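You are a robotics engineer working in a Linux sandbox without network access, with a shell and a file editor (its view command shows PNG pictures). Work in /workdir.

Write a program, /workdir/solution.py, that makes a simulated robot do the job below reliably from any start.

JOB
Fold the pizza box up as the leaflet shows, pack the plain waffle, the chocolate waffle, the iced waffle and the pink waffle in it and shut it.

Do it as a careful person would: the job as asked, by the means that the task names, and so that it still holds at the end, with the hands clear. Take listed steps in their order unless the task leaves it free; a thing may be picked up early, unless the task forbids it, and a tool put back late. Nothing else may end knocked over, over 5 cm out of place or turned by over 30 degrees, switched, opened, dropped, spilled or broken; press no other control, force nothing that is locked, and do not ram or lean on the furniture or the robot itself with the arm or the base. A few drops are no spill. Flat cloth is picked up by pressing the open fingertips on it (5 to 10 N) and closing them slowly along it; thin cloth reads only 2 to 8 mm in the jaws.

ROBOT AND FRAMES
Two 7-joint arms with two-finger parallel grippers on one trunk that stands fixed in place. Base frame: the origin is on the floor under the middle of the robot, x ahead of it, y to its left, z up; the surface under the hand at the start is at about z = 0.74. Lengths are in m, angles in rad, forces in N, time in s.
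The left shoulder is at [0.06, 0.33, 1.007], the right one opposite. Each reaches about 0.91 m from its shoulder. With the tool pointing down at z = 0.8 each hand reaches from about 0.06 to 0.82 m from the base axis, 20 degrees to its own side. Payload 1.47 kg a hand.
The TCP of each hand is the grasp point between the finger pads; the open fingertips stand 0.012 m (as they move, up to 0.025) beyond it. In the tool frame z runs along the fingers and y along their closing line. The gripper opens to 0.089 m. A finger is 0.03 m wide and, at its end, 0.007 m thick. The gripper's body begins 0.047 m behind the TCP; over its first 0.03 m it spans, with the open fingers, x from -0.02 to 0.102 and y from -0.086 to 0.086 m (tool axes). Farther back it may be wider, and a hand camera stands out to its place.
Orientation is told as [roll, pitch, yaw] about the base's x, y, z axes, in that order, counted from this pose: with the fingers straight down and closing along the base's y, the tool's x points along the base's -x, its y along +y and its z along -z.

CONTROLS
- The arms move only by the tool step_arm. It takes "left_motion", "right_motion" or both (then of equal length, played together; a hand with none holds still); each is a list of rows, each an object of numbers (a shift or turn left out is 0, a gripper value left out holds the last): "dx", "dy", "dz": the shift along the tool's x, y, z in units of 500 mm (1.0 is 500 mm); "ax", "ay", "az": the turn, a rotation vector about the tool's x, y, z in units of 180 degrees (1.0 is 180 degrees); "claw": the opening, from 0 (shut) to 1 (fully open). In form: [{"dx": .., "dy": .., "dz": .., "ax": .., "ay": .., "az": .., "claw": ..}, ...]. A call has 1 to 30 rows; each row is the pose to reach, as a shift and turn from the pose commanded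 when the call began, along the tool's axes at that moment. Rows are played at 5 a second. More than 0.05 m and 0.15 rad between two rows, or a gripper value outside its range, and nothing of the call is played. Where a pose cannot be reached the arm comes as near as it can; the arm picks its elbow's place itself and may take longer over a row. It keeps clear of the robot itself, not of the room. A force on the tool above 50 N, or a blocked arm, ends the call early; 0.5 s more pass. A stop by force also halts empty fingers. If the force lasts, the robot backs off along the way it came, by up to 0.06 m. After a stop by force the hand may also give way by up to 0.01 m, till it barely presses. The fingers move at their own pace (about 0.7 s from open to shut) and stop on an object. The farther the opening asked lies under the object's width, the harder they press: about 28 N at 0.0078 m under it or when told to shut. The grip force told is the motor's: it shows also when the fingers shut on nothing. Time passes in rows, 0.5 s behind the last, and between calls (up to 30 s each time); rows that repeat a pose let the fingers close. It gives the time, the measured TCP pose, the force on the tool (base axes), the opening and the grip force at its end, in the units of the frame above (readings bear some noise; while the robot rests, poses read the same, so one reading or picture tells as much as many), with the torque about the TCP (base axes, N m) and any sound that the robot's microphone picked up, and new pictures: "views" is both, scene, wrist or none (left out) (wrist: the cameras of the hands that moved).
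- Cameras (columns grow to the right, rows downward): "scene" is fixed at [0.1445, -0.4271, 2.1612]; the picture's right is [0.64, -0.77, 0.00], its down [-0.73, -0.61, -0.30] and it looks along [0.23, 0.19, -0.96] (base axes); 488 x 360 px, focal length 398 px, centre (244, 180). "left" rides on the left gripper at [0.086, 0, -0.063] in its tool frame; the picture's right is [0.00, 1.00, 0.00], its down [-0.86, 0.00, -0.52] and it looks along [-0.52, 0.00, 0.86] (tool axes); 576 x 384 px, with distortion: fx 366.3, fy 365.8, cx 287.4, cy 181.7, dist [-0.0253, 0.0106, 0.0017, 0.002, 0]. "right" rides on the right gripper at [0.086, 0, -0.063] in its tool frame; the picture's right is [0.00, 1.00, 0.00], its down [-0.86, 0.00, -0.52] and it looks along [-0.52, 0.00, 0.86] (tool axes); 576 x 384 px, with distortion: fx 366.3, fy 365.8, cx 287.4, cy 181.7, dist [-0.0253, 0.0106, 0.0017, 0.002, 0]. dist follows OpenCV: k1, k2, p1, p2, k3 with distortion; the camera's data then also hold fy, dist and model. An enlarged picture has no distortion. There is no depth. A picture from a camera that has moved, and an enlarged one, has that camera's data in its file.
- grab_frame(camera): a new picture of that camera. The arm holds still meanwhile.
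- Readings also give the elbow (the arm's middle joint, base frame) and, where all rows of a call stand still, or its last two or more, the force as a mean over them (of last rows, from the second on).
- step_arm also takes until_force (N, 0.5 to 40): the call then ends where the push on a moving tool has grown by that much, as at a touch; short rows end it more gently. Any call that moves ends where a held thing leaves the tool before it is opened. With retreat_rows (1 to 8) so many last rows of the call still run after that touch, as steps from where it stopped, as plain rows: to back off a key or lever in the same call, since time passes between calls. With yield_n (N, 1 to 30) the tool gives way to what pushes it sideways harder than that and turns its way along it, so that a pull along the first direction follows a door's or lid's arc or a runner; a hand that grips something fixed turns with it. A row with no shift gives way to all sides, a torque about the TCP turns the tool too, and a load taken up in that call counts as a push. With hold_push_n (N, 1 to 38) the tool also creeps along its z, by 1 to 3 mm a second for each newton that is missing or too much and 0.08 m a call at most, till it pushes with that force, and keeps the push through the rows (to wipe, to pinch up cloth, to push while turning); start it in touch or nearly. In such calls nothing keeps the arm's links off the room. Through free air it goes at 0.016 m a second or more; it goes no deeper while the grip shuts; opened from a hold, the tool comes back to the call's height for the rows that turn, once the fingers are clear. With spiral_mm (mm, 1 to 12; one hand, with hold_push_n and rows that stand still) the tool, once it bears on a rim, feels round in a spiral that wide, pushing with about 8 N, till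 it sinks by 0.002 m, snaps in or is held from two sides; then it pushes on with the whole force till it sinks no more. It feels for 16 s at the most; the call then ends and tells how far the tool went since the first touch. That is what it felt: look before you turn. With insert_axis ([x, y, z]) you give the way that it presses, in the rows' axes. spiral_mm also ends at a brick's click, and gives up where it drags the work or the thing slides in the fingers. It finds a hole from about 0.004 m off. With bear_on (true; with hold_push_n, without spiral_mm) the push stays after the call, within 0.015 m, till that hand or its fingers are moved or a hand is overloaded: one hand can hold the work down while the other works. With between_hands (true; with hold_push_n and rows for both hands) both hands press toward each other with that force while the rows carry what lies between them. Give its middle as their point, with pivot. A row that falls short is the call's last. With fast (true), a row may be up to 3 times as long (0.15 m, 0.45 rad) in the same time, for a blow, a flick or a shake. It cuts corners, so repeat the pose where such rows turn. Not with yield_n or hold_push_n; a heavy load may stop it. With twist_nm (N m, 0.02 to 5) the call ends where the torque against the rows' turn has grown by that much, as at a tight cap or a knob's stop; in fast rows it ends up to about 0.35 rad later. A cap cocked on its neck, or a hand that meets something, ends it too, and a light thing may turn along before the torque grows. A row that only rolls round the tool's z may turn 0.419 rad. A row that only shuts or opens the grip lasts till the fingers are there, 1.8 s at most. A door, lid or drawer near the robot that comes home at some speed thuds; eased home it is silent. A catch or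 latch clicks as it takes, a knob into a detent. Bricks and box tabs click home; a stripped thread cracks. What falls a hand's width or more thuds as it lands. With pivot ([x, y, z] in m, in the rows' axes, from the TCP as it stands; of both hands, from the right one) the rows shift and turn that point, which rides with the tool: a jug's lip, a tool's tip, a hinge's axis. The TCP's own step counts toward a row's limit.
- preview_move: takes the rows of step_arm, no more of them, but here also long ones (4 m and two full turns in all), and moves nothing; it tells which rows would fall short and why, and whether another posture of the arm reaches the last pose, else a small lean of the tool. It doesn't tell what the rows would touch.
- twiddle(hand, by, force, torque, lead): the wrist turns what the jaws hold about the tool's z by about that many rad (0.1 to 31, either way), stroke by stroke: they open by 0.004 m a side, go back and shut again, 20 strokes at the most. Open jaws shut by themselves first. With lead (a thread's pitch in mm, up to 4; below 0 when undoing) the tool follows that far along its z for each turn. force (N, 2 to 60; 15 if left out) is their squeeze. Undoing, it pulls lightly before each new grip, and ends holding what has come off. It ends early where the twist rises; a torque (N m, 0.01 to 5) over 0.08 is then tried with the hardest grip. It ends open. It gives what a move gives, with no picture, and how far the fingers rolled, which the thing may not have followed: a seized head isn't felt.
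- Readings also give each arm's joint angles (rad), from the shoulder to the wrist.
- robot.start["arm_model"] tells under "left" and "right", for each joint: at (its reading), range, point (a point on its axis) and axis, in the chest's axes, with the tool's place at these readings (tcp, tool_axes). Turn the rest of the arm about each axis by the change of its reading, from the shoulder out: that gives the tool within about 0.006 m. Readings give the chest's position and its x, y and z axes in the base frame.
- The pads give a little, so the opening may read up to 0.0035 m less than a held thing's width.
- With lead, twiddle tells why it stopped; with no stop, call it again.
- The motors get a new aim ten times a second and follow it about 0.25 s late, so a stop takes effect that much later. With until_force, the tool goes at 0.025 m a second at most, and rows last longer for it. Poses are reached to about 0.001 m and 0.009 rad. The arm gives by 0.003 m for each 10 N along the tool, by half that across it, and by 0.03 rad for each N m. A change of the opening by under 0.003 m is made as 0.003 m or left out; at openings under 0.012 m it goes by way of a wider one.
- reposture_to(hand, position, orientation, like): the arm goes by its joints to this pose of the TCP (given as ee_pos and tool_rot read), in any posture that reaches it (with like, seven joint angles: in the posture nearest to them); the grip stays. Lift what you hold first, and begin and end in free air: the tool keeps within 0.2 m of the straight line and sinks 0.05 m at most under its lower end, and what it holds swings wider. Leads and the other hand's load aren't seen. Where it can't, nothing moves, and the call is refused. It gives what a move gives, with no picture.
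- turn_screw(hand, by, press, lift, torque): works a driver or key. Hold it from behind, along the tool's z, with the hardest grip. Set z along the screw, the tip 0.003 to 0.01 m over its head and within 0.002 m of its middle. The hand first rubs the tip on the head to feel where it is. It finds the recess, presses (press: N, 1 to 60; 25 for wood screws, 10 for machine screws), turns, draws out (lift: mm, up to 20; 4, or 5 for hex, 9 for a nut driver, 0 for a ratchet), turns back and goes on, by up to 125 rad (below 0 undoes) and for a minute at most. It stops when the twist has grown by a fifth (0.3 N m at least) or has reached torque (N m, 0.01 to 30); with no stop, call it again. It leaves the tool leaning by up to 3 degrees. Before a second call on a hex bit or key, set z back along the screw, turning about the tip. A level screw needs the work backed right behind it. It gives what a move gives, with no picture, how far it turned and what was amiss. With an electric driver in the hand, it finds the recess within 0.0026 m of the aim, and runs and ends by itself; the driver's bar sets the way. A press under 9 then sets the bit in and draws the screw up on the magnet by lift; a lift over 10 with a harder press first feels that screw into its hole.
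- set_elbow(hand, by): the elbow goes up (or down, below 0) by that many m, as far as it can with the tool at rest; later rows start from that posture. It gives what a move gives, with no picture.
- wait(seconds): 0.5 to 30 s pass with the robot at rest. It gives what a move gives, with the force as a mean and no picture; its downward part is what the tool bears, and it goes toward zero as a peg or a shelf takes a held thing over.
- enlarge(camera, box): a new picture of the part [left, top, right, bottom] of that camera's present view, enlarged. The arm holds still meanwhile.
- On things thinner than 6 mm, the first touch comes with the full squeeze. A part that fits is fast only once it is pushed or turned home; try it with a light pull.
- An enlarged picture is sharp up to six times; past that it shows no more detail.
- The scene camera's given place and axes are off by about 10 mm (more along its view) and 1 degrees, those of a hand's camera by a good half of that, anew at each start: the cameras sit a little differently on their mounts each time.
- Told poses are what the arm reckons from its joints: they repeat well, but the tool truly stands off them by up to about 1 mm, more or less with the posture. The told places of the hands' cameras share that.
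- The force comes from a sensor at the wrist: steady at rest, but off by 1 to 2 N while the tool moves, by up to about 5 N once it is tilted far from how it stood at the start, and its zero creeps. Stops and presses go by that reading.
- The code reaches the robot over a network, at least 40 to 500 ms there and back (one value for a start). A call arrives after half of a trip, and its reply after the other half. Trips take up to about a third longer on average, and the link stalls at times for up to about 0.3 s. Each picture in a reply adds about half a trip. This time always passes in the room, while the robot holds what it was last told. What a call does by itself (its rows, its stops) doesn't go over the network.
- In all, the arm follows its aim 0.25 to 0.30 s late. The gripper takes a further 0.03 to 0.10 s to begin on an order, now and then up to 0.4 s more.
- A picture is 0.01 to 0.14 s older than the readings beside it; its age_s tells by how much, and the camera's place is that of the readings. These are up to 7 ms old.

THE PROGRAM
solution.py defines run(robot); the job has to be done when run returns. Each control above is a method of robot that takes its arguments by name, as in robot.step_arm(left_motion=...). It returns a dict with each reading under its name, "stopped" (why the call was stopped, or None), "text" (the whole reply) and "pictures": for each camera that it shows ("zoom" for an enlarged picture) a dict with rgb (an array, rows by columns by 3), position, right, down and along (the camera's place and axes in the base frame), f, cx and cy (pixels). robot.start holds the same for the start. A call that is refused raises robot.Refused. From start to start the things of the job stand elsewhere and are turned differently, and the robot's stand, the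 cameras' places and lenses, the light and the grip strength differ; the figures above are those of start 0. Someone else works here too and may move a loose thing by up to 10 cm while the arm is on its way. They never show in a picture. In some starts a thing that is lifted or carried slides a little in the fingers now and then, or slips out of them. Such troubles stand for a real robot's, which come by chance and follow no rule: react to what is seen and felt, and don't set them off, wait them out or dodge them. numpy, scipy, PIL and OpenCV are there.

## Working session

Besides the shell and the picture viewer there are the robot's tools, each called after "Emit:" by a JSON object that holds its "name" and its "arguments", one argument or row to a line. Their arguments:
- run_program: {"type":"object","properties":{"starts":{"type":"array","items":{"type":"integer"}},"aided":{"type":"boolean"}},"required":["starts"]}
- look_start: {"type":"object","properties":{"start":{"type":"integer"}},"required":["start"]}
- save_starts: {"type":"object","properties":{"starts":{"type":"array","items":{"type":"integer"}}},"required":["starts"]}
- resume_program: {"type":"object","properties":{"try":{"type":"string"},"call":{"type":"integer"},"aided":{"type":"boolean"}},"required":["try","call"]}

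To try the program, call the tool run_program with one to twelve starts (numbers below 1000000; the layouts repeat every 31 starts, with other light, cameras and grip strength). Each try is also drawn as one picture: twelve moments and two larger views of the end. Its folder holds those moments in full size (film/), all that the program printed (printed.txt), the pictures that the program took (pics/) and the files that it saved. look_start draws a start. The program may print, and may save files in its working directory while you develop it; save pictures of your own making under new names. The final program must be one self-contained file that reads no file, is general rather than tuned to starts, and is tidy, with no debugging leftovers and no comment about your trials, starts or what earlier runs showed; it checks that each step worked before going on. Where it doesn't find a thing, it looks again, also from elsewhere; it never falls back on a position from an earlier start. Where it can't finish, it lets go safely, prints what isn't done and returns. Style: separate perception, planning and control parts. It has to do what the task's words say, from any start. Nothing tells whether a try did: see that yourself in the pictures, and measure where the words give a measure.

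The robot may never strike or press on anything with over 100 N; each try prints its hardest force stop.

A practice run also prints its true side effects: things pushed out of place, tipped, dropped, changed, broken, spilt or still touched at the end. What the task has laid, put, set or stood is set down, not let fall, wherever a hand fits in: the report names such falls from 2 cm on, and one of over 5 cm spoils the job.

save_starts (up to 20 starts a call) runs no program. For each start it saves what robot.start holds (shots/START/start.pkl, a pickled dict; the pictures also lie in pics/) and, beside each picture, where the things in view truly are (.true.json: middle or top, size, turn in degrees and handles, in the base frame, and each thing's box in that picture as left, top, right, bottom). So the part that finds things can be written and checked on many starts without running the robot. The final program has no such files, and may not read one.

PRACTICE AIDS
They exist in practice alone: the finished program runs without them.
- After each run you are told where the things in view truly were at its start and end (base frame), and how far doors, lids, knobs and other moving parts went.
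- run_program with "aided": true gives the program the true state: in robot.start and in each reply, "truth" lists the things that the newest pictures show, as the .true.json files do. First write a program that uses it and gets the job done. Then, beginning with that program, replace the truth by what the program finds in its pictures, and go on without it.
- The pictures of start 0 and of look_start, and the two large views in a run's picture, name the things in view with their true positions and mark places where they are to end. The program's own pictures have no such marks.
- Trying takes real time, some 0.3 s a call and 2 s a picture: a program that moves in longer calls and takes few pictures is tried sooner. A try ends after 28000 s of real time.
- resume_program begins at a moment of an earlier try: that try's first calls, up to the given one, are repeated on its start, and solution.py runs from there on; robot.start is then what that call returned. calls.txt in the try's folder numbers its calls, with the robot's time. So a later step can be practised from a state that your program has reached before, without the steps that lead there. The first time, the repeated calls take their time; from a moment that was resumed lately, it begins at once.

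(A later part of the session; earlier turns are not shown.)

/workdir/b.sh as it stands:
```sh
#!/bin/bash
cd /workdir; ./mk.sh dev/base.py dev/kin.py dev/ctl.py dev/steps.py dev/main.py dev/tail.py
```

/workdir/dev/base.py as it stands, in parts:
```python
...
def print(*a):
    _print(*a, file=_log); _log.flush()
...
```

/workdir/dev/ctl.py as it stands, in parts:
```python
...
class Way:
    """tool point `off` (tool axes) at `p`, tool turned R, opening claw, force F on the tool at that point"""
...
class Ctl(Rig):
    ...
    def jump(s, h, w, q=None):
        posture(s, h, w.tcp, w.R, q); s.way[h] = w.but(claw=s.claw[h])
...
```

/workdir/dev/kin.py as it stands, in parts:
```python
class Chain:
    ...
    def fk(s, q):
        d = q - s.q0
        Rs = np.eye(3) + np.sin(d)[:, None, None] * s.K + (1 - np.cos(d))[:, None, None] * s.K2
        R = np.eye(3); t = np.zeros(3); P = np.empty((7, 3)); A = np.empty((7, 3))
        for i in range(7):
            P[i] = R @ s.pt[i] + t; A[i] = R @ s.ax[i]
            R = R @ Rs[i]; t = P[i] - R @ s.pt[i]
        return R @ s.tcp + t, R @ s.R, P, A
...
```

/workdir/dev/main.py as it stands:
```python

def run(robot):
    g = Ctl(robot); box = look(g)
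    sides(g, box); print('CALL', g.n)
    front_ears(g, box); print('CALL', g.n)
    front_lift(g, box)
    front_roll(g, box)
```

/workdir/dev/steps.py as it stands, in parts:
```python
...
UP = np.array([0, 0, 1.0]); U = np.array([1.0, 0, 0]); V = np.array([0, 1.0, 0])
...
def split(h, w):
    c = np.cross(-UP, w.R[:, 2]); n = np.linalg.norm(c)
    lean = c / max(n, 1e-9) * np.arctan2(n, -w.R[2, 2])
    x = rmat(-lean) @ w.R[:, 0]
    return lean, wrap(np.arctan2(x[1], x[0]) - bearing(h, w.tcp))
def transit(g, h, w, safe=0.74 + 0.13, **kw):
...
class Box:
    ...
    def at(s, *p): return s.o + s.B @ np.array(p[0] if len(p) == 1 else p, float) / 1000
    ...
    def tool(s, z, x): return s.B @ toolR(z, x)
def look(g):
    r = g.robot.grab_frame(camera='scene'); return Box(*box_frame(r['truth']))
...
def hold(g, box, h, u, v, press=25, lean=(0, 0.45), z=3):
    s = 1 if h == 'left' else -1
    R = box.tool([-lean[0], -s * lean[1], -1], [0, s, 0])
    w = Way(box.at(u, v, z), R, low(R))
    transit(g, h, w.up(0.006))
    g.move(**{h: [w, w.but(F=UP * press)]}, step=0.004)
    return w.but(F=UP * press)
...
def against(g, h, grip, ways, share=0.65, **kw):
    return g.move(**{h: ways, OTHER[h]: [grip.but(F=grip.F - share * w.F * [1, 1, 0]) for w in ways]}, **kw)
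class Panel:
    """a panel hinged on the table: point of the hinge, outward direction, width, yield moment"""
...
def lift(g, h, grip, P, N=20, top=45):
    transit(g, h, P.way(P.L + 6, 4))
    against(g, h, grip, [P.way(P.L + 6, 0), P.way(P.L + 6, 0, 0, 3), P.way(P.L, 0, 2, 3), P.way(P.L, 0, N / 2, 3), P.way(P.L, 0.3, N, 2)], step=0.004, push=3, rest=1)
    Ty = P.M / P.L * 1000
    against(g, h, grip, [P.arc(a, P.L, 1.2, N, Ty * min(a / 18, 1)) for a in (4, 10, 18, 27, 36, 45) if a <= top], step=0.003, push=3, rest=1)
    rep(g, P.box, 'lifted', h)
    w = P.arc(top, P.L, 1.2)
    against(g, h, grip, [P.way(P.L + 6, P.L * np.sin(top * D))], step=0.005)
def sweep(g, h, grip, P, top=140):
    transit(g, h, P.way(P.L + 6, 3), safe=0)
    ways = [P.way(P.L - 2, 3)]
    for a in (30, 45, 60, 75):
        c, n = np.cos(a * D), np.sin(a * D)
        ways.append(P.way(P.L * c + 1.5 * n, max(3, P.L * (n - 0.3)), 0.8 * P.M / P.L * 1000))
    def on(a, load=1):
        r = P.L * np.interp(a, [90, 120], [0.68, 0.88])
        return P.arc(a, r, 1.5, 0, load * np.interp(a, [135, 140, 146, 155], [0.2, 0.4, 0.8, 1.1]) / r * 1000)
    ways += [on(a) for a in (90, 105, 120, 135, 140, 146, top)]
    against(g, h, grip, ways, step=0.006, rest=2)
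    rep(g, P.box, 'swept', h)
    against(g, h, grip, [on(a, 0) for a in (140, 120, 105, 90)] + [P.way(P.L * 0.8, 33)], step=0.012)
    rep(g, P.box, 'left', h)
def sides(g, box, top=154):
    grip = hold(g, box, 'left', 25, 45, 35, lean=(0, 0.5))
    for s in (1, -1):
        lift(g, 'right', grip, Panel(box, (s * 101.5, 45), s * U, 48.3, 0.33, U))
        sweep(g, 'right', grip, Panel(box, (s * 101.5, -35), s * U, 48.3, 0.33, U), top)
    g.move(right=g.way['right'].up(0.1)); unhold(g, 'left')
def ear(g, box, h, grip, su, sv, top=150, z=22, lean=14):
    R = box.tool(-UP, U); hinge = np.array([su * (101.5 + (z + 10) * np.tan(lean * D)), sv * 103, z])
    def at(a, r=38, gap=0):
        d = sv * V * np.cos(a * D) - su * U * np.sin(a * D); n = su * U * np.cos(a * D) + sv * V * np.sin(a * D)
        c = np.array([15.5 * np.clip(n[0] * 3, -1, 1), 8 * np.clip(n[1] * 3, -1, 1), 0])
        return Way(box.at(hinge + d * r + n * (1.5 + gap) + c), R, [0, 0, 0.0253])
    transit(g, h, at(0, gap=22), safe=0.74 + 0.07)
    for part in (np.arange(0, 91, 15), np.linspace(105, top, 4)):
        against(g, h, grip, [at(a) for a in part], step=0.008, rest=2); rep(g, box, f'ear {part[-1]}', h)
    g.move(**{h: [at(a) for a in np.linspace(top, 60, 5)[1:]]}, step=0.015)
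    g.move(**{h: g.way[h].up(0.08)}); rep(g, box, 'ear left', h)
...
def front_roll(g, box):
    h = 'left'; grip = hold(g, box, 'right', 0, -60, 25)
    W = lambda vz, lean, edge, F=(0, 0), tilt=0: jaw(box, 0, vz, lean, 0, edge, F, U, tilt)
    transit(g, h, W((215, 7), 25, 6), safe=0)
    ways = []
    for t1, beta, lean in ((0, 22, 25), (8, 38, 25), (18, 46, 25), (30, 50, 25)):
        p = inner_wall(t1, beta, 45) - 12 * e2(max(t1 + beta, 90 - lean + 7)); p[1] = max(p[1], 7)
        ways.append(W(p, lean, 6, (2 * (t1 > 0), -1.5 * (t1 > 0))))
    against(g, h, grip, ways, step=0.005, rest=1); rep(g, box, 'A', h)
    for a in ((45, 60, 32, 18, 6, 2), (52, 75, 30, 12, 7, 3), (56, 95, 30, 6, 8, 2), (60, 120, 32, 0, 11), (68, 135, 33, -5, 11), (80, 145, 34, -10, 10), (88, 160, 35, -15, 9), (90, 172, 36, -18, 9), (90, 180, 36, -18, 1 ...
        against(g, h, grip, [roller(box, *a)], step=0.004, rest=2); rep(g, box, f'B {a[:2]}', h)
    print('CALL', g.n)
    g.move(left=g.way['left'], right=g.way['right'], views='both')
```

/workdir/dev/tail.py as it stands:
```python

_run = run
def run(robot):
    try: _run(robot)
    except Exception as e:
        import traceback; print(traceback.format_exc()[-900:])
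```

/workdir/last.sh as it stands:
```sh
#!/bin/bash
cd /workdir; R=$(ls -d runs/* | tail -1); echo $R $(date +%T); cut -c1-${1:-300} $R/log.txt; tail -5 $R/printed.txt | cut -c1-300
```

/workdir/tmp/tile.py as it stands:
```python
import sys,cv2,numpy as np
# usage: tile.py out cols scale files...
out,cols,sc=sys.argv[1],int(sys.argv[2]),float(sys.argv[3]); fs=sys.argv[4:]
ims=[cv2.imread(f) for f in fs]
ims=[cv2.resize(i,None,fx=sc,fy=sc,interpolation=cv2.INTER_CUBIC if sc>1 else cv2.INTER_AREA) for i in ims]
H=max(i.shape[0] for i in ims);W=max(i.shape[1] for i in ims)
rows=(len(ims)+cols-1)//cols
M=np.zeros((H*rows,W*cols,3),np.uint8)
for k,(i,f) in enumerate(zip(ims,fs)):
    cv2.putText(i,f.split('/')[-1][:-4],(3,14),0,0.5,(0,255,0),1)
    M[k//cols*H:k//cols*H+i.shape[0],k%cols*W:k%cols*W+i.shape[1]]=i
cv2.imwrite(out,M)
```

```bash
cd /workdir; ls runs/029*/film; python3 tmp/tile.py tmp/a.png 2 1.3 $(ls runs/029*/film/*.png | sed -n '7p;9p;11p;12p'); python3 - <<'E'
import pickle,numpy as np
exec(open('dev/base.py').read().split('_log =')[0]); exec(open('dev/kin.py').read())
np.set_printoptions(precision=3,suppress=True,linewidth=200)
st=pickle.load(open('shots/21/start.pkl','rb'))
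for h in ('left','right'):
    c=Chain(st,h); print(h,c.lo,c.hi); x,R,P,A=c.fk(np.array([0,0,0,0,0,0,0.])); print(P,A,x,R)
for r in pickle.load(open('runs/023_start21/rec.pkl','rb')):
    print(np.array(r['left']['q']),np.array(r['right']['q']))
E
```

```text
00_0s.png
01_0s.png
02_0s.png
03_0s.png
04_0s.png
05_7s.png
06_7s.png
07_15s.png
08_15s.png
09_15s.png
10_17s.png
11_17s.png
left [-3.054 -2.025 -3.054 -0.052 -3.054 -1.658 -3.054] [3.054 2.059 3.054 3.159 3.054 3.107 3.054]
[[ 0.06   0.33   1.007]
 [ 0.06   0.33   1.007]
 [ 0.06   0.33   1.3  ]
 [ 0.113  0.33   1.3  ]
 [ 0.035  0.33   1.643]
 [ 0.035  0.33   1.643]
 [-0.041  0.33   1.74 ]] [[ 0.  0. -1.]
 [ 0.  1.  0.]
 [-0. -0. -1.]
 [ 0.  1. -0.]
 [ 0. -0. -1.]
 [-0.  1. -0.]
 [-0.  0. -1.]] [-0.041  0.33   1.889] [[-1.  0.  0.]
 [-0. -1. -0.]
 [ 0. -0.  1.]]
right [-3.054 -2.025 -3.054 -0.052 -3.054 -1.658 -3.054] [3.054 2.059 3.054 3.159 3.054 3.107 3.054]
[[ 0.06  -0.33   1.007]
 [ 0.06  -0.33   1.007]
 [ 0.06  -0.33   1.3  ]
 [ 0.112 -0.33   1.3  ]
 [ 0.035 -0.33   1.643]
 [ 0.035 -0.33   1.643]
 [-0.041 -0.33   1.74 ]] [[ 0.  0.  1.]
 [ 0.  1.  0.]
 [ 0. -0.  1.]
 [ 0.  1.  0.]
 [ 0.  0.  1.]
 [ 0.  1. -0.]
 [-0. -0.  1.]] [-0.041 -0.33   1.889] [[-1. -0. -0.]
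 [ 0. -1. -0.]
 [-0. -0.  1.]]
[ 0.778  0.625 -0.164  1.826  0.911  0.593  1.48 ] [ 0.642 -0.154  0.065  1.946  0.01   1.347 -2.436]
[ 0.773  0.641 -0.154  1.826  0.922  0.578  1.468] [ 0.642 -0.154  0.065  1.946  0.01   1.347 -2.436]
[ 0.771  0.641 -0.152  1.824  0.923  0.581  1.466] [ 0.122  0.995  0.454  1.19  -0.428  1.063  0.607]
[ 0.771  0.641 -0.152  1.824  0.922  0.579  1.47 ] [ 0.119  0.977  0.449  1.237 -0.428  1.038  0.614]
[ 0.77   0.641 -0.152  1.824  0.922  0.579  1.47 ] [ 0.098  0.876  0.469  1.319 -0.405  1.059  0.623]
[ 0.77   0.642 -0.152  1.822  0.92   0.583  1.473] [ 0.126  0.946  0.454  1.185 -0.401  1.112  0.588]
[ 0.77   0.641 -0.15   1.826  0.923  0.579  1.468] [-0.044  0.897  0.466  1.384 -0.433  0.977  0.515]
[ 0.771  0.639 -0.15   1.827  0.922  0.572  1.466] [-0.12   0.628  0.511  1.791 -0.391  0.84   0.578]
[ 0.77   0.641 -0.15   1.822  0.918  0.583  1.471] [-0.079  0.799  0.499  1.471 -0.417  0.995  0.527]
[ 0.768  0.642 -0.15   1.822  0.918  0.583  1.471] [-0.094  0.164  0.824  2.588 -0.312  0.449  1.005]
[ 0.771  0.642 -0.154  1.822  0.915  0.579  1.478] [-0.073  0.202  0.78   2.567 -0.374  0.442  1.031]
[ 0.773  0.641 -0.152  1.822  0.915  0.579  1.48 ] [-0.141  0.091  0.857  2.534 -0.161  0.536  0.852]
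[ 0.768  0.641 -0.148  1.824  0.918  0.581  1.475] [-0.126  0.023  0.89   2.59  -0.063  0.525  0.822]
[ 0.768  0.641 -0.148  1.824  0.918  0.581  1.475] [-0.192 -0.033  0.794  2.775  0.037  0.375  0.572]
[ 0.764  0.641 -0.147  1.824  0.92   0.579  1.47 ] [-0.232  0.117  0.695  2.532 -0.171  0.506  0.606]
[ 0.768  0.639 -0.147  1.826  0.916  0.574  1.471] [-0.157 -0.126  0.756  2.723  0.161  0.499  0.456]
[ 0.768  0.639 -0.147  1.826  0.916  0.574  1.471] [-0.101 -0.456  0.66   2.608  0.339  0.909  0.3  ]
[ 0.775  0.616 -0.157  1.829  0.892  0.593  1.499] [-0.103 -0.452  0.66   2.606  0.335  0.911  0.302]
[ 0.817  0.449 -0.23   1.826  0.74   0.735  1.667] [-0.103 -0.452  0.66   2.606  0.335  0.911  0.302]
[ 0.698  0.209 -0.243  2.084  0.066  0.852  0.424] [-0.103 -0.452  0.66   2.606  0.335  0.911  0.302]
[ 0.698  0.206 -0.243  2.087  0.066  0.85   0.424] [-0.37   0.365  0.581  2.314  0.478  0.492  1.323]
[ 0.698  0.206 -0.243  2.087  0.066  0.85   0.424] [-0.365  0.387  0.578  2.314  0.482  0.469  1.311]
[ 0.606  0.885 -0.202  1.267  0.185  1.005  0.379] [-0.365  0.387  0.578  2.314  0.482  0.469  1.312]
[ 0.731  0.695 -0.197  1.6    0.166  0.86   0.471] [-0.365  0.387  0.578  2.314  0.482  0.469  1.311]
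[ 0.756  0.761 -0.187  1.485  0.162  0.908  0.522] [-0.365  0.387  0.576  2.314  0.482  0.469  1.311]
[ 0.679  0.723 -0.192  1.553  0.166  0.88   0.429] [-0.365  0.387  0.576  2.314  0.482  0.469  1.311]
[ 0.684  0.611 -0.204  1.496  0.134  1.045  0.449] [-0.365  0.387  0.576  2.314  0.482  0.469  1.311]
[ 0.902  0.175 -0.101  2.423  0.03   0.548  0.778] [-0.365  0.387  0.576  2.314  0.482  0.469  1.311]
[ 0.885  0.372 -0.159  2.129  0.093  0.648  0.665] [-0.365  0.387  0.576  2.314  0.482  0.469  1.311]
[ 0.916  0.428 -0.141  2.037  0.091  0.682  0.719] [-0.365  0.387  0.576  2.314  0.482  0.469  1.311]
[ 0.885  0.298 -0.155  2.241  0.077  0.606  0.675] [-0.365  0.387  0.576  2.314  0.482  0.471  1.311]
[ 0.888  0.131 -0.164  2.192  0.026  0.82   0.71 ] [-0.365  0.386  0.576  2.314  0.482  0.471  1.312]
[ 0.888  0.131 -0.164  2.19   0.026  0.824  0.71 ] [-0.368  0.353  0.578  2.313  0.487  0.506  1.319]
[ 0.888  0.131 -0.164  2.189  0.026  0.824  0.71 ] [-0.4    0.11   0.588  2.274  0.527  0.768  1.374]
[ 0.888  0.131 -0.164  2.19   0.026  0.824  0.71 ] [-0.4    0.112  0.588  2.272  0.525  0.768  1.372]
```

View /workdir/tmp/a.png

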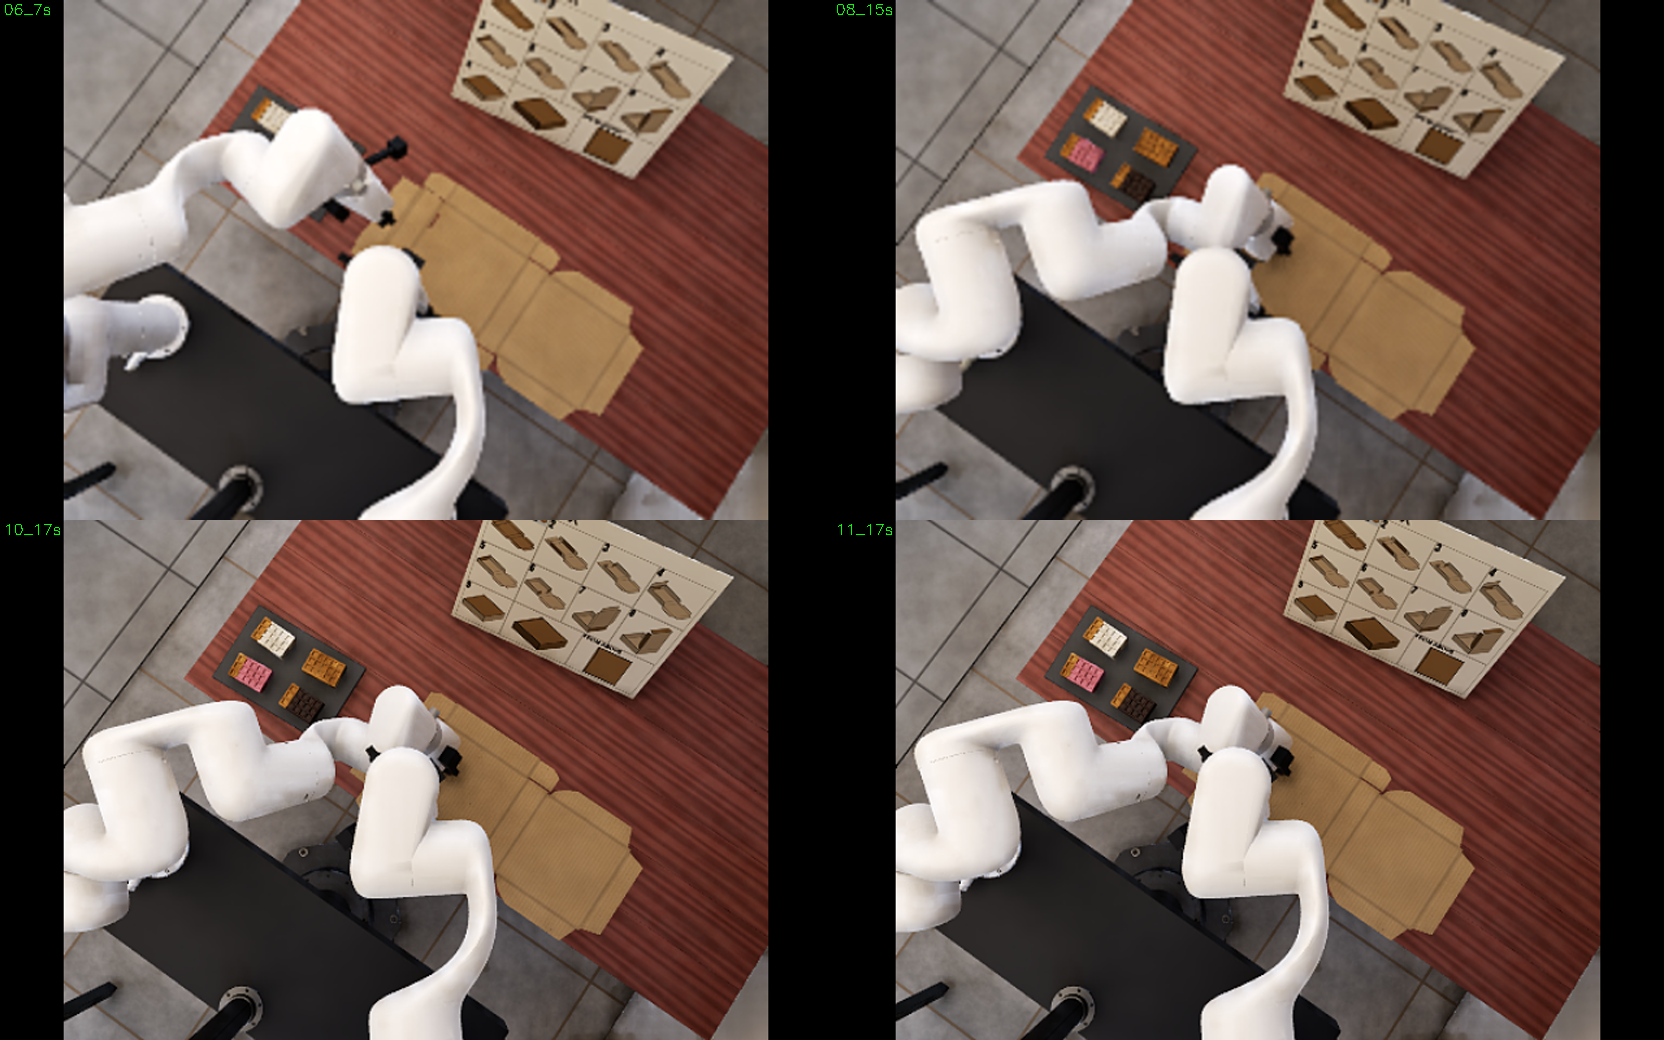

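```bash
cd /workdir; python3 - <<'E'
s=open('dev/steps.py').read()
s=s.replace('''def sides(g, box, top=154):
''','''def sides(g, box, top=154):
    g.jump('right', Way(box.at(100, -120, 160), box.tool(-UP, U)))
''')
open('dev/steps.py','w').write(s)
E
./b.sh
```

```text
(no output)
```

Emit:
{"name": "run_program", "arguments": {
  "starts": [21],
  "aided": true
}}

```text
start 21: the program ran to its end; ended at 111 s after 44 calls; force stops 1, the hardest at 52 N; side effects: picnic is still touched; picnic right front ear is still touched; picture: runs/030_start21/film.png
truly, at the start (base frame, m): pizza box middle [0.503, -0.113, 0.741], turned 180.0 degrees; plain waffle middle [0.554, 0.261, 0.757], turned 6.0 degrees; pizza box inside top [0.503, -0.115, 0.743], turned 180.0 degrees; chocolate waffle middle [0.466, 0.256, 0.757], turned 1.0 degrees; iced waffle middle [0.547, 0.386, 0.757], turned -1.0 degrees; pink waffle middle [0.459, 0.381, 0.757], turned 5.0 degrees; pizza box right front ear middle [0.378, 0.02, 0.741], turned to -0.0 degrees (shut 90.0, open 0.0); waffle board middle [0.506, 0.321, 0.744], turned 3.0 degrees; pizza box right side middle [0.378, -0.113, 0.741], turned to 0.0 degrees (shut 90.0, open 0.0); pizza box front wall middle [0.503, 0.018, 0.741], turned to -0.0 degrees (shut 90.0, open 0.0); pizza box wall top middle [0.503, 0.045, 0.741], turned to 0.0 degrees (shut 90.0, open 0.0); pizza box inner wall middle [0.503, 0.072, 0.741], turned to 0.0 degrees (shut 90.0, open 0.0); pizza box right back ear middle [0.378, -0.243, 0.741], turned to 0.0 degrees (shut 90.0, open 0.0); pizza box back wall middle [0.503, -0.244, 0.741], turned to -0.0 degrees (shut 90.0, open 0.0); pizza box left front ear middle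 [0.629, 0.02, 0.741], turned to -0.0 degrees (shut 90.0, open 0.0); pizza box left side middle [0.629, -0.113, 0.741], turned to 0.0 degrees (shut 90.0, open 0.0)
truly, at the end (base frame, m): pizza box middle [0.504, -0.114, 0.741], turned 180.0 degrees; plain waffle middle [0.554, 0.261, 0.757], turned 6.0 degrees; pizza box inside top [0.504, -0.116, 0.743], turned 180.0 degrees; chocolate waffle middle [0.466, 0.256, 0.757], turned 1.0 degrees; iced waffle middle [0.547, 0.386, 0.757], turned -1.0 degrees; pink waffle middle [0.459, 0.381, 0.757], turned 5.0 degrees; pizza box right front ear middle [0.385, 0.014, 0.763], turned to -32.2 degrees (shut 90.0, open 0.0); pizza box back wall middle [0.504, -0.245, 0.741], turned to 0.0 degrees (shut 90.0, open 0.0); pizza box left side middle [0.608, -0.115, 0.766], turned to 84.5 degrees (shut 90.0, open 0.0); pizza box right side middle [0.399, -0.114, 0.765], turned to 81.3 degrees (shut 90.0, open 0.0); pizza box right back ear middle [0.384, -0.24, 0.763], turned to -33.7 degrees (shut 90.0, open 0.0); pizza box left back ear middle [0.624, -0.24, 0.764], turned to -37.2 degrees (shut 90.0, open 0.0); pizza box front wall middle [0.505, 0.016, 0.742], turned to 0.0 degrees (shut 90.0, open 0.0); pizza box wall top middle [0.505, 0.044, 0.742], turned to -0.0 degrees (shut 90.0, open 0.0); pizza box inner wall middle [0.505, 0.071, 0.742], turned to -0.0 degrees (shut 90.0, open 0.0); pizza box lid middle [0.503, -0.371, 0.742], turned to -0.0 degrees (shut 90.0, open 0.0)
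truly, parts that move: pizza box right front ear turns from 90 (shut) to 0 (open) degrees: -0 at the start, -69.3 to -0 on the way, -32.2 at the end; pizza box right side turns from 90 (shut) to 0 (open) degrees: 0 at the start, 0 to 158.6 on the way, 81.3 at the end; pizza box front wall turns from 90 (shut) to 0 (open) degrees: -0 at the start, -0 to -0 on the way, 0 at the end; pizza box wall top turns from 90 (shut) to 0 (open) degrees: 0 at the start, 0 to 0 on the way, -0 at the end; pizza box inner wall turns from 90 (shut) to 0 (open) degrees: 0 at the start, 0 to 0 on the way, -0 at the end; pizza box right back ear turns from 90 (shut) to 0 (open) degrees: 0 at the start, -69.3 to 0 on the way, -33.7 at the end; pizza box back wall turns from 90 (shut) to 0 (open) degrees: -0 at the start, -0 to 0.1 on the way, 0 at the end; pizza box left front ear turns from 90 (shut) to 0 (open) degrees: -0 at the start, -75.2 to -0 on the way, -34.5 at the end
```

```bash
cd /workdir; ./last.sh 200
```

```text
runs/030_start21 21:26:34
  posture right [ 0.2  0.3 -0.   1.8  0.   1.   0.2] [0.23, 0.333, -0.059, 1.808, 0.023, 1.0, 0.162] None
lifted t=28.2 [135.1  44.6  34.5] [18.5 -0.5 10.5] LS=46 ([0.0, 0.0, 1.0], 0, 0)
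swept t=38.7 [ 62.7 -35.2  19.5] [13.1 -0.5 22. ] LS=160 LF=-75 LB=-75 ([0.0, 0.0, 1.0], 0, 0)
left t=42.5 [139.9 -35.8  33.2] [-0.1  0.   0.2] LS=84 LF=-37 LB=-37 ([0.0, 0.0, 1.0], 0, 0)
lifted t=54.7 [-133.    44.7   34.5] [-13.9   0.8   6.5] LS=84 RS=49 LF=-37 LB=-37 ([0.0, 0.0, 1.0], 0, 0)
swept t=65.0 [-63.7 -35.3  18.2] [-13.5   0.4  21.8] LS=84 RS=159 LF=-37 RF=-69 LB=-37 RB=-69 ([0.0, 0.0, 1.0], -360, 0)
left t=68.8 [-140.2  -35.4   33.3] [ 0.1 -0.3  0. ] LS=84 RS=83 LF=-37 RF=-34 LB=-37 RB=-34 ([0.0, 0.0, 1.0], -360, 0)
CALL 21
ear 90 t=93.3 [ 66.7 112.7  22.6] [ 0.   0.3 -0.5] LS=82 RS=83 LF=-34 RF=-34 LB=-37 RB=-34 ([2.0, -1.0, 1.0], -1, 0)
ear 150.0 t=96.5 [69.  78.7 22.3] [ 0.4  0.1 -0.3] LS=82 RS=83 LF=-34 LB=-37 RB=-34 ([2.0, -1.0, 1.0], -1, 0)
ear left t=100.8 [ 87.8 130.9 101.5] [ 0.2  0.3 -0.2] LS=82 RS=83 LF=-34 LB=-37 RB=-34 ([2.0, -1.0, 1.0], -1, 0)
nudged t=107.7 LS=84 RS=83 LF=-34 LB=-37 RB=-34 ([2.0, -1.0, 1.0], -1, 0)
  note: ['stopped in row 10 (left hand): the force on the tool passed its limit at 52 N (the readings are from after the stop); the commanded pose is now the measured one']
Traceback (most recent call last):
  File "solution.py", line 375, in run
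    try: _run(robot)
         ~~~~^^^^^^^
  File "solution.py", line 369, in run
    front_ears(g, box); print('CALL', g.n)
    ~~~~~~~~~~^^^^^^^^
  File "solution.py", line 324, in front_ears
    ear(g, box, 'left', grip, su, 1, lean=5)
    ~~~^^^^^^^^^^^^^^^^^^^^^^^^^^^^^^^^^^^^^
  File "solution.py", line 315, in ear
    transit(g, h, at(0, gap=22), safe=0.74 + 0.07)
    ~~~~~~~^^^^^^^^^^^^^^^^^^^^^^^^^^^^^^^^^^^^^^^
  File "solution.py", line 242, in transit
    return g.move(**{h: ways + [w]}, **kw)
           ~~~~~~^^^^^^^^^^^^^^^^^^^^^^^^^
  File "solution.py", line 211, in move
    if (r['stopped'] and not kw) or 'out of reach' in r['text']: raise Stop()
                                                                 ^^^^^^^^^^^^
<run_path>.Stop
```

```bash
cd /workdir; python3 - <<'E'
s=open('dev/steps.py').read()
s=s.replace("ways += [on(a) for a in (90, 105, 120, 135, 140, 146, top)]","ways += [on(a) for a in (90, 105, 120, 135, 140, top)]")
s=s.replace("sweep(g, 'right', grip, Panel(box, (s * 101.5, -35), s * U, 48.3, 0.33, U), top)","sweep(g, 'right', grip, Panel(box, (s * 101.5, -35), s * U, 48.3, 0.33, U), 145 + 2 * s)")
s=s.replace("transit(g, h, at(0, gap=22), safe=0.74 + 0.07)","transit(g, h, at(-30, gap=15), safe=0.74 + 0.07)")
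s=s.replace("for part in (np.arange(0, 91, 15), np.linspace(105, top, 4)):","for part in (np.arange(-30, 91, 15), np.linspace(105, top, 4)):")
a=s.index("    for a in ((45, 60, 32"); b=s.index("        against(g, h, grip, [roller")
s=s[:a]+"    for a in ((48, 60, 32, 18, 5, 2), (68, 68, 31, 10, 5, 2), (78, 80, 30, 5, 7, 3), (82, 100, 31, 0, 8, 2), (84, 120, 33, -5, 9), (86, 140, 34, -10, 9), (88, 160, 35, -15, 9), (90, 172, 36, -18, 9), (90, 180, 36, -18, 12)):\n"+s[b:]
open('dev/steps.py','w').write(s)
E
./b.sh; grep -n "145 + 2\|at(-30\|arange(-30\|(48, 60" dev/steps.py | cut -c1-90
```

```text
85:        sweep(g, 'right', grip, Panel(box, (s * 101.5, -35), s * U, 48.3, 0.33, U), 145
93:    transit(g, h, at(-30, gap=15), safe=0.74 + 0.07)
94:    for part in (np.arange(-30, 91, 15), np.linspace(105, top, 4)):
117:    for part in ((4, 10, 18), (27, 36), (48, 60)):
139:    for a in ((48, 60, 32, 18, 5, 2), (68, 68, 31, 10, 5, 2), (78, 80, 30, 5, 7, 3), (
```

Emit:
{"name": "run_program", "arguments": {
  "starts": [21],
  "aided": true
}}

```text
start 21: the program ran to its end; ended at 189 s after 90 calls; force stops 1, the hardest at 54 N; side effects: picnic is still touched; picnic inner is still touched; picture: runs/031_start21/film.png
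truly, at the start (base frame, m): pizza box middle [0.503, -0.113, 0.741], turned 180.0 degrees; plain waffle middle [0.554, 0.261, 0.757], turned 6.0 degrees; pizza box inside top [0.503, -0.115, 0.743], turned 180.0 degrees; chocolate waffle middle [0.466, 0.256, 0.757], turned 1.0 degrees; iced waffle middle [0.547, 0.386, 0.757], turned -1.0 degrees; pink waffle middle [0.459, 0.381, 0.757], turned 5.0 degrees; pizza box right front ear middle [0.378, 0.02, 0.741], turned to -0.0 degrees (shut 90.0, open 0.0); waffle board middle [0.506, 0.321, 0.744], turned 3.0 degrees; pizza box right side middle [0.378, -0.113, 0.741], turned to 0.0 degrees (shut 90.0, open 0.0); pizza box front wall middle [0.503, 0.018, 0.741], turned to -0.0 degrees (shut 90.0, open 0.0); pizza box wall top middle [0.503, 0.045, 0.741], turned to 0.0 degrees (shut 90.0, open 0.0); pizza box inner wall middle [0.503, 0.072, 0.741], turned to 0.0 degrees (shut 90.0, open 0.0); pizza box right back ear middle [0.378, -0.243, 0.741], turned to 0.0 degrees (shut 90.0, open 0.0); pizza box back wall middle [0.503, -0.244, 0.741], turned to -0.0 degrees (shut 90.0, open 0.0); pizza box left front ear middle [0.629, 0.02, 0.741], turned to -0.0 degrees (shut 90.0, open 0.0); pizza box left side middle [0.629, -0.113, 0.741], turned to 0.0 degrees (shut 90.0, open 0.0)
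truly, at the end (base frame, m): pizza box middle [0.505, -0.114, 0.741], turned 180.0 degrees; plain waffle middle [0.554, 0.261, 0.757], turned 6.0 degrees; chocolate waffle middle [0.466, 0.256, 0.757], turned 1.0 degrees; iced waffle middle [0.547, 0.386, 0.757], turned -1.0 degrees; pink waffle middle [0.459, 0.381, 0.757], turned 5.0 degrees; pizza box inner wall middle [0.505, -0.033, 0.793], turned to 85.4 degrees (shut 90.0, open 0.0); pizza box wall top middle [0.505, -0.009, 0.793], turned to 10.3 degrees (shut 90.0, open 0.0); pizza box front wall middle [0.505, -0.008, 0.766], turned to 91.3 degrees (shut 90.0, open 0.0); pizza box back wall middle [0.504, -0.244, 0.741], turned to 0.0 degrees (shut 90.0, open 0.0); pizza box right front ear middle [0.428, -0.013, 0.77], turned to 95.4 degrees (shut 90.0, open 0.0); pizza box left front ear middle [0.582, -0.014, 0.77], turned to 95.9 degrees (shut 90.0, open 0.0); pizza box right side middle [0.399, -0.113, 0.765], turned to 79.5 degrees (shut 90.0, open 0.0); pizza box left side middle [0.61, -0.114, 0.765], turned to 80.3 degrees (shut 90.0, open 0.0); pizza box right back ear middle [0.397, -0.243, 0.765], turned to -4.1 degrees (shut 90.0, open 0.0); pizza box left back ear middle [0.619, -0.243, 0.764], turned to -19.5 degrees (shut 90.0, open 0.0); pizza box lid middle [0.504, -0.37, 0.741], turned to -0.0 degrees (shut 90.0, open 0.0)
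truly, parts that move: pizza box right front ear turns from 90 (shut) to 0 (open) degrees: -0 at the start, -16.5 to 143.1 on the way, 95.4 at the end; pizza box right side turns from 90 (shut) to 0 (open) degrees: 0 at the start, 0 to 142.4 on the way, 79.5 at the end; pizza box front wall turns from 90 (shut) to 0 (open) degrees: -0 at the start, -0 to 92.6 on the way, 91.3 at the end; pizza box wall top turns from 90 (shut) to 0 (open) degrees: 0 at the start, 0 to 14.8 on the way, 10.3 at the end; pizza box inner wall turns from 90 (shut) to 0 (open) degrees: 0 at the start, 0 to 85.7 on the way, 85.4 at the end; pizza box right back ear turns from 90 (shut) to 0 (open) degrees: 0 at the start, -16.4 to 0 on the way, -4.1 at the end; pizza box back wall turns from 90 (shut) to 0 (open) degrees: -0 at the start, -0 to -0 on the way, 0 at the end; pizza box left front ear turns from 90 (shut) to 0 (open) degrees: -0 at the start, -31.3 to 144 on the way, 95.9 at the end
```

```bash
cd /workdir; ./last.sh 200
```

```text
runs/031_start21 21:52:46
  posture right [ 0.2  0.3 -0.   1.8  0.   1.   0.2] [0.23, 0.333, -0.059, 1.808, 0.023, 1.0, 0.162] None
lifted t=28.2 [135.2  44.6  34.5] [17.5 -0.9 10.3] LS=46 ([0.0, 0.0, 1.0], 0, 0)
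swept t=38.3 [ 66.4 -35.5  24.8] [12.1 -0.4 15.1] LS=148 LF=-31 LB=-31 ([0.0, 0.0, 1.0], 0, 0)
left t=41.9 [139.1 -35.   33.3] [ 0.  -0.2  0. ] LS=79 LF=-20 LB=-20 ([0.0, 0.0, 1.0], 0, 0)
lifted t=54.1 [-133.7   44.5   34.1] [-13.9  -0.3   6.6] LS=79 RS=47 LF=-20 LB=-20 ([0.0, 0.0, 1.0], 0, 0)
swept t=63.9 [-69.1 -35.2  26.6] [-9.2  0.8  8.3] LS=79 RS=142 LF=-20 RF=-16 LB=-20 RB=-16 ([1.0, 0.0, 1.0], 0, 0)
left t=67.2 [-139.9  -35.3   33. ] [0.2 0.  0.1] LS=79 RS=76 LF=-20 RF=-4 LB=-20 RB=-4 ([1.0, 0.0, 1.0], 0, 0)
CALL 21
ear 90 t=91.4 [ 66.6 112.8  22.7] [0.4 0.8 0.1] LS=86 RS=76 LF=100 RF=-4 LB=-20 RB=-4 ([0.0, 0.0, 1.0], 0, 0)
ear 150.0 t=94.6 [68.4 79.1 22.9] [-0.2  0.7  0. ] LS=76 RS=76 LF=144 RF=-4 LB=-20 RB=-4 ([0.0, 0.0, 1.0], 0, 0)
ear left t=98.2 [ 87.2 131.7 102.3] [-0.3  0.1 -0.2] LS=76 RS=76 LF=76 LB=-20 RB=-4 ([0.0, 0.0, 1.0], 0, 0)
nudged t=104.4 LS=79 RS=76 LF=76 LB=-20 RB=-4 ([0.0, 0.0, 1.0], 0, 0)
ear 90 t=113.3 [-66.1 112.4  22.7] [0.  0.9 0.1] LS=79 RS=84 LF=76 RF=100 LB=-20 RB=-4 ([0.0, 0.0, 1.0], 0, 0)
ear 150.0 t=116.5 [-67.7  78.8  22.7] [0.6 0.2 0.1] LS=79 RS=72 LF=76 RF=143 LB=-20 RB=-4 ([0.0, 0.0, 1.0], 0, 0)
ear left t=120.1 [-87.3 131.3 102.1] [-0.1 -0.1 -0.2] LS=79 RS=72 RF=76 LB=-20 RB=-4 ([0.0, 0.0, 1.0], 0, 0)
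nudged t=125.4 LS=79 RS=76 LF=76 RF=76 LB=-20 RB=-4 ([0.0, 0.0, 1.0], 0, 0)
CALL 42
pre t=142.2 [  0.6 206.6  -0.3] [ 0.9 19.8  0. ] LS=79 RS=76 LF=76 RF=76 LB=-20 RB=-4 ([0.0, 0.0, 1.0], 0, 0)
lift t=145.0 [  0.7 203.8  16. ] [-1.  20.2  2.9] LS=79 RS=76 LF=76 RF=76 LB=-20 RB=-4 WT=10 IW=10 ([0.0, 0.0, 1.0], 0, 0)
lift t=147.6 [  0.6 195.7  31.4] [-2.1 19.5 10.3] LS=79 RS=76 LF=76 RF=76 LB=-20 RB=-4 WT=15 IW=26 ([0.0, 0.0, 1.0], 0, 0)
lift t=150.6 [  0.7 175.7  44.4] [ 0.5  8.2 11.6] LS=79 RS=76 LF=76 RF=76 LB=-20 RB=-4 WT=9 IW=62 ([0.0, 0.0, 1.0], 0, 0)
off t=153.0 [ -0.1 211.7  42.6] [0.1 0.  0. ] LS=79 RS=76 LF=76 RF=76 LB=-20 RB=-4 IW=30 ([0.0, 0.0, 1.0], 0, 0)
CALL 52
A t=170.8 [  0.9 159.2  63.8] [ 0.   2.4 -0.9] LS=79 RS=76 LF=76 RF=76 LB=-20 RB=-4 FW=31 WT=8 IW=48 ([0.0, 0.0, 1.0], 0, 0)
B (48, 60) t=174.2 [ -0.6 136.   74.7] [0.3 2.1 1.4] LS=78 RS=76 LF=77 RF=76 LB=-20 RB=-4 FW=49 WT=9 IW=53 ([0.0, 0.0, 1.0], 0, 0)
B (68, 68) t=177.5 [ -1.1 106.3  75.7] [0.1 1.8 2.2] LS=76 RS=73 LF=83 RF=82 LB=-20 RB=-4 FW=68 WT=11 IW=58 ([0.0, 0.0, 1.0], 0, 0)
B (78, 80) t=180.3 [-1.  90.7 66.6] [-0.8  0.8  3.8] LS=76 RS=73 LF=86 RF=86 LB=-20 RB=-4 FW=77 WT=12 IW=71 ([0.0, 0.0, 1.0], 0, 0)
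B (82, 100) t=182.9 [-1.  78.2 60.6] [-3.4 -3.  13.5] LS=76 RS=75 LF=96 RF=102 LB=-20 RB=-4 FW=88 WT=11 IW=73 ([0.0, 0.0, 1.0], 0, 0)
B (84, 120) t=185.1 [-0.9 73.8 55.3] [-6.9 -3.4 22.9] LS=78 RS=78 LF=102 RF=110 LB=-20 RB=-4 FW=93 WT=10 IW=79 ([0.0, 0.0, 1.0], 0, 0)
B (86, 140) t=187.3 [-0.7 73.7 53.5] [-12.3  -3.6  36. ] LS=80 RS=80 LF=102 RF=110 LB=-20 RB=-4 FW=93 WT=12 IW=82 ([0.0, 0.0, 1.0], 0, 0)
  note: ['stopped in row 4 (left hand): the force on the tool passed its limit at 54 N (the readings are from after the stop); the commanded pose is now the measured one']
Traceback (most recent call last):
  File "solution.py", line 375, in run
    try: _run(robot)
         ~~~~^^^^^^^
  File "solution.py", line 371, in run
    front_roll(g, box)
    ~~~~~~~~~~^^^^^^^^
  File "solution.py", line 362, in front_roll
    against(g, h, grip, [roller(box, *a)], step=0.004, rest=2); rep(g, box, f'B {a[:2]}', h)
    ~~~~~~~^^^^^^^^^^^^^^^^^^^^^^^^^^^^^^^^^^^^^^^^^^^^^^^^^^^
  File "solution.py", line 267, in against
    return g.move(**{h: ways, OTHER[h]: [grip.but(F=grip.F - share * w.F * [1, 1, 0]) for w in ways]}, **kw)
           ~~~~~~^^^^^^^^^^^^^^^^^^^^^^^^^^^^^^^^^^^^^^^^^^^^^^^^^^^^^^^^^^^^^^^^^^^^^^^^^^^^^^^^^^^^^^^^^^^
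  File "solution.py", line 211, in move
    if (r['stopped'] and not kw) or 'out of reach' in r['text']: raise Stop()
                                                                 ^^^^^^^^^^^^
<run_path>.Stop
```

```bash
cd /workdir; python3 - <<'E'
import json,numpy as np
for i in range(31):
    th={}
    for c in ['scene','left','right']:
        for t in json.load(open(f'shots/{i}/pics/000_{c}.true.json'))['things']: th[t['name']]=t
    b=th['pizza box']; w=th.get('waffle board',{})
    print(i,b['centre'][:2],(b['yaw'])%360-180,w.get('centre',[0,0])[:2],w.get('yaw'),end=' | ' if i%2==0 else '\n')
print(); print([k for k in th]); print(th['pizza box'])
E
```

```text
0 [0.458, -0.267] -25.0 [0.645, 0.16] 157.0 | 1 [0.472, -0.236] 14.0 [0.534, 0.154] 33.0
2 [0.555, -0.076] -4.0 [0, 0] None | 3 [0.636, -0.312] 20.0 [0.624, 0.114] 36.0
4 [0.553, -0.24] -15.0 [0.61, 0.181] -123.0 | 5 [0.61, -0.138] -5.0 [0, 0] None
6 [0.655, -0.243] -3.0 [0.611, 0.111] -58.0 | 7 [0.562, -0.055] -12.0 [0.587, 0.36] 76.0
8 [0.593, -0.136] -7.0 [0.617, 0.183] -89.0 | 9 [0.61, -0.249] 5.0 [0.831, 0.109] -17.0
10 [0.565, -0.108] 3.0 [0.597, 0.272] 154.0 | 11 [0.59, -0.181] 12.0 [0.607, 0.228] 62.0
12 [0.578, -0.081] -13.0 [0.525, 0.312] -161.0 | 13 [0.59, -0.16] -25.0 [0, 0] None
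14 [0.574, -0.201] 7.0 [0, 0] None | 15 [0.642, -0.12] 4.0 [0.658, 0.191] 91.0
16 [0.557, -0.113] -14.0 [0.713, 0.24] 80.0 | 17 [0.42, -0.226] -21.0 [0.629, 0.162] -85.0
18 [0.653, -0.196] -14.0 [0.566, 0.195] 16.0 | 19 [0.563, -0.231] -13.0 [0.701, 0.131] -171.0
20 [0.45, -0.22] 2.0 [0.665, 0.157] 126.0 | 21 [0.503, -0.113] 0.0 [0.506, 0.321] 3.0
22 [0.625, -0.095] -5.0 [0.662, 0.282] 66.0 | 23 [0.487, -0.165] 22.0 [0.493, 0.252] 176.0
24 [0.559, -0.046] 3.0 [0.593, 0.321] 84.0 | 25 [0.639, -0.135] -16.0 [0.624, 0.27] 159.0
26 [0.523, -0.247] 16.0 [0.504, 0.152] -13.0 | 27 [0.426, -0.229] 7.0 [0.511, 0.13] 110.0
28 [0.624, -0.274] 0.0 [0.695, 0.139] -91.0 | 29 [0.593, -0.23] -12.0 [0, 0] None
30 [0.46, -0.209] 1.0 [0, 0] None | 
['pizza box', 'plain waffle', 'pizza box inside', 'chocolate waffle', 'iced waffle', 'pink waffle', 'pizza box right side', 'pizza box front wall', 'pizza box right front ear', 'pizza box back wall', 'pizza box wall top', 'pizza box left side', 'pizza box right back ear', 'pizza box inner wall', 'pizza box left front ear', 'pizza box left back ear']
{'name': 'pizza box', 'centre': [0.46, -0.209, 0.741], 'size': [0.203, 0.213, 0.003], 'yaw': -179.0, 'tilt': 0, 'foot_top_z': [0.74, 0.743], 'box': [152, -11, 389, 189]}
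```

```bash
cd /workdir; cat > dev/main.py <<'E'

def run(robot):
    g = Ctl(robot); box = look(g)
    s = 1 if box.o[0] < 0.5 else -1
    g.jump('right', Way(box.at(100 * s, -150, 160), box.tool(-UP, U)))
    grip = hold(g, box, 'left', 25, 45, 35, lean=(0, 0.5))
    lift(g, 'right', grip, Panel(box, (s * 101.5, 45), s * U, 48.3, 0.33, U))
    P = Panel(box, (s * 101.5, -35), s * U, 48.3, 0.33, U)
    sweep(g, 'right', grip, P, 142)
    sweep(g, 'right', grip, P, 166)
E
python3 - <<'E'
s=open('/workdir/dev/steps.py').read()
s=s.replace("for a in (90, 105, 120, 135, 140, top)]","for a in (90, 105, 120, 135, 140, 146, 155, top) if a <= top]")
open('/workdir/dev/steps.py','w').write(s)
E
./b.sh
```

```text
(no output)
```

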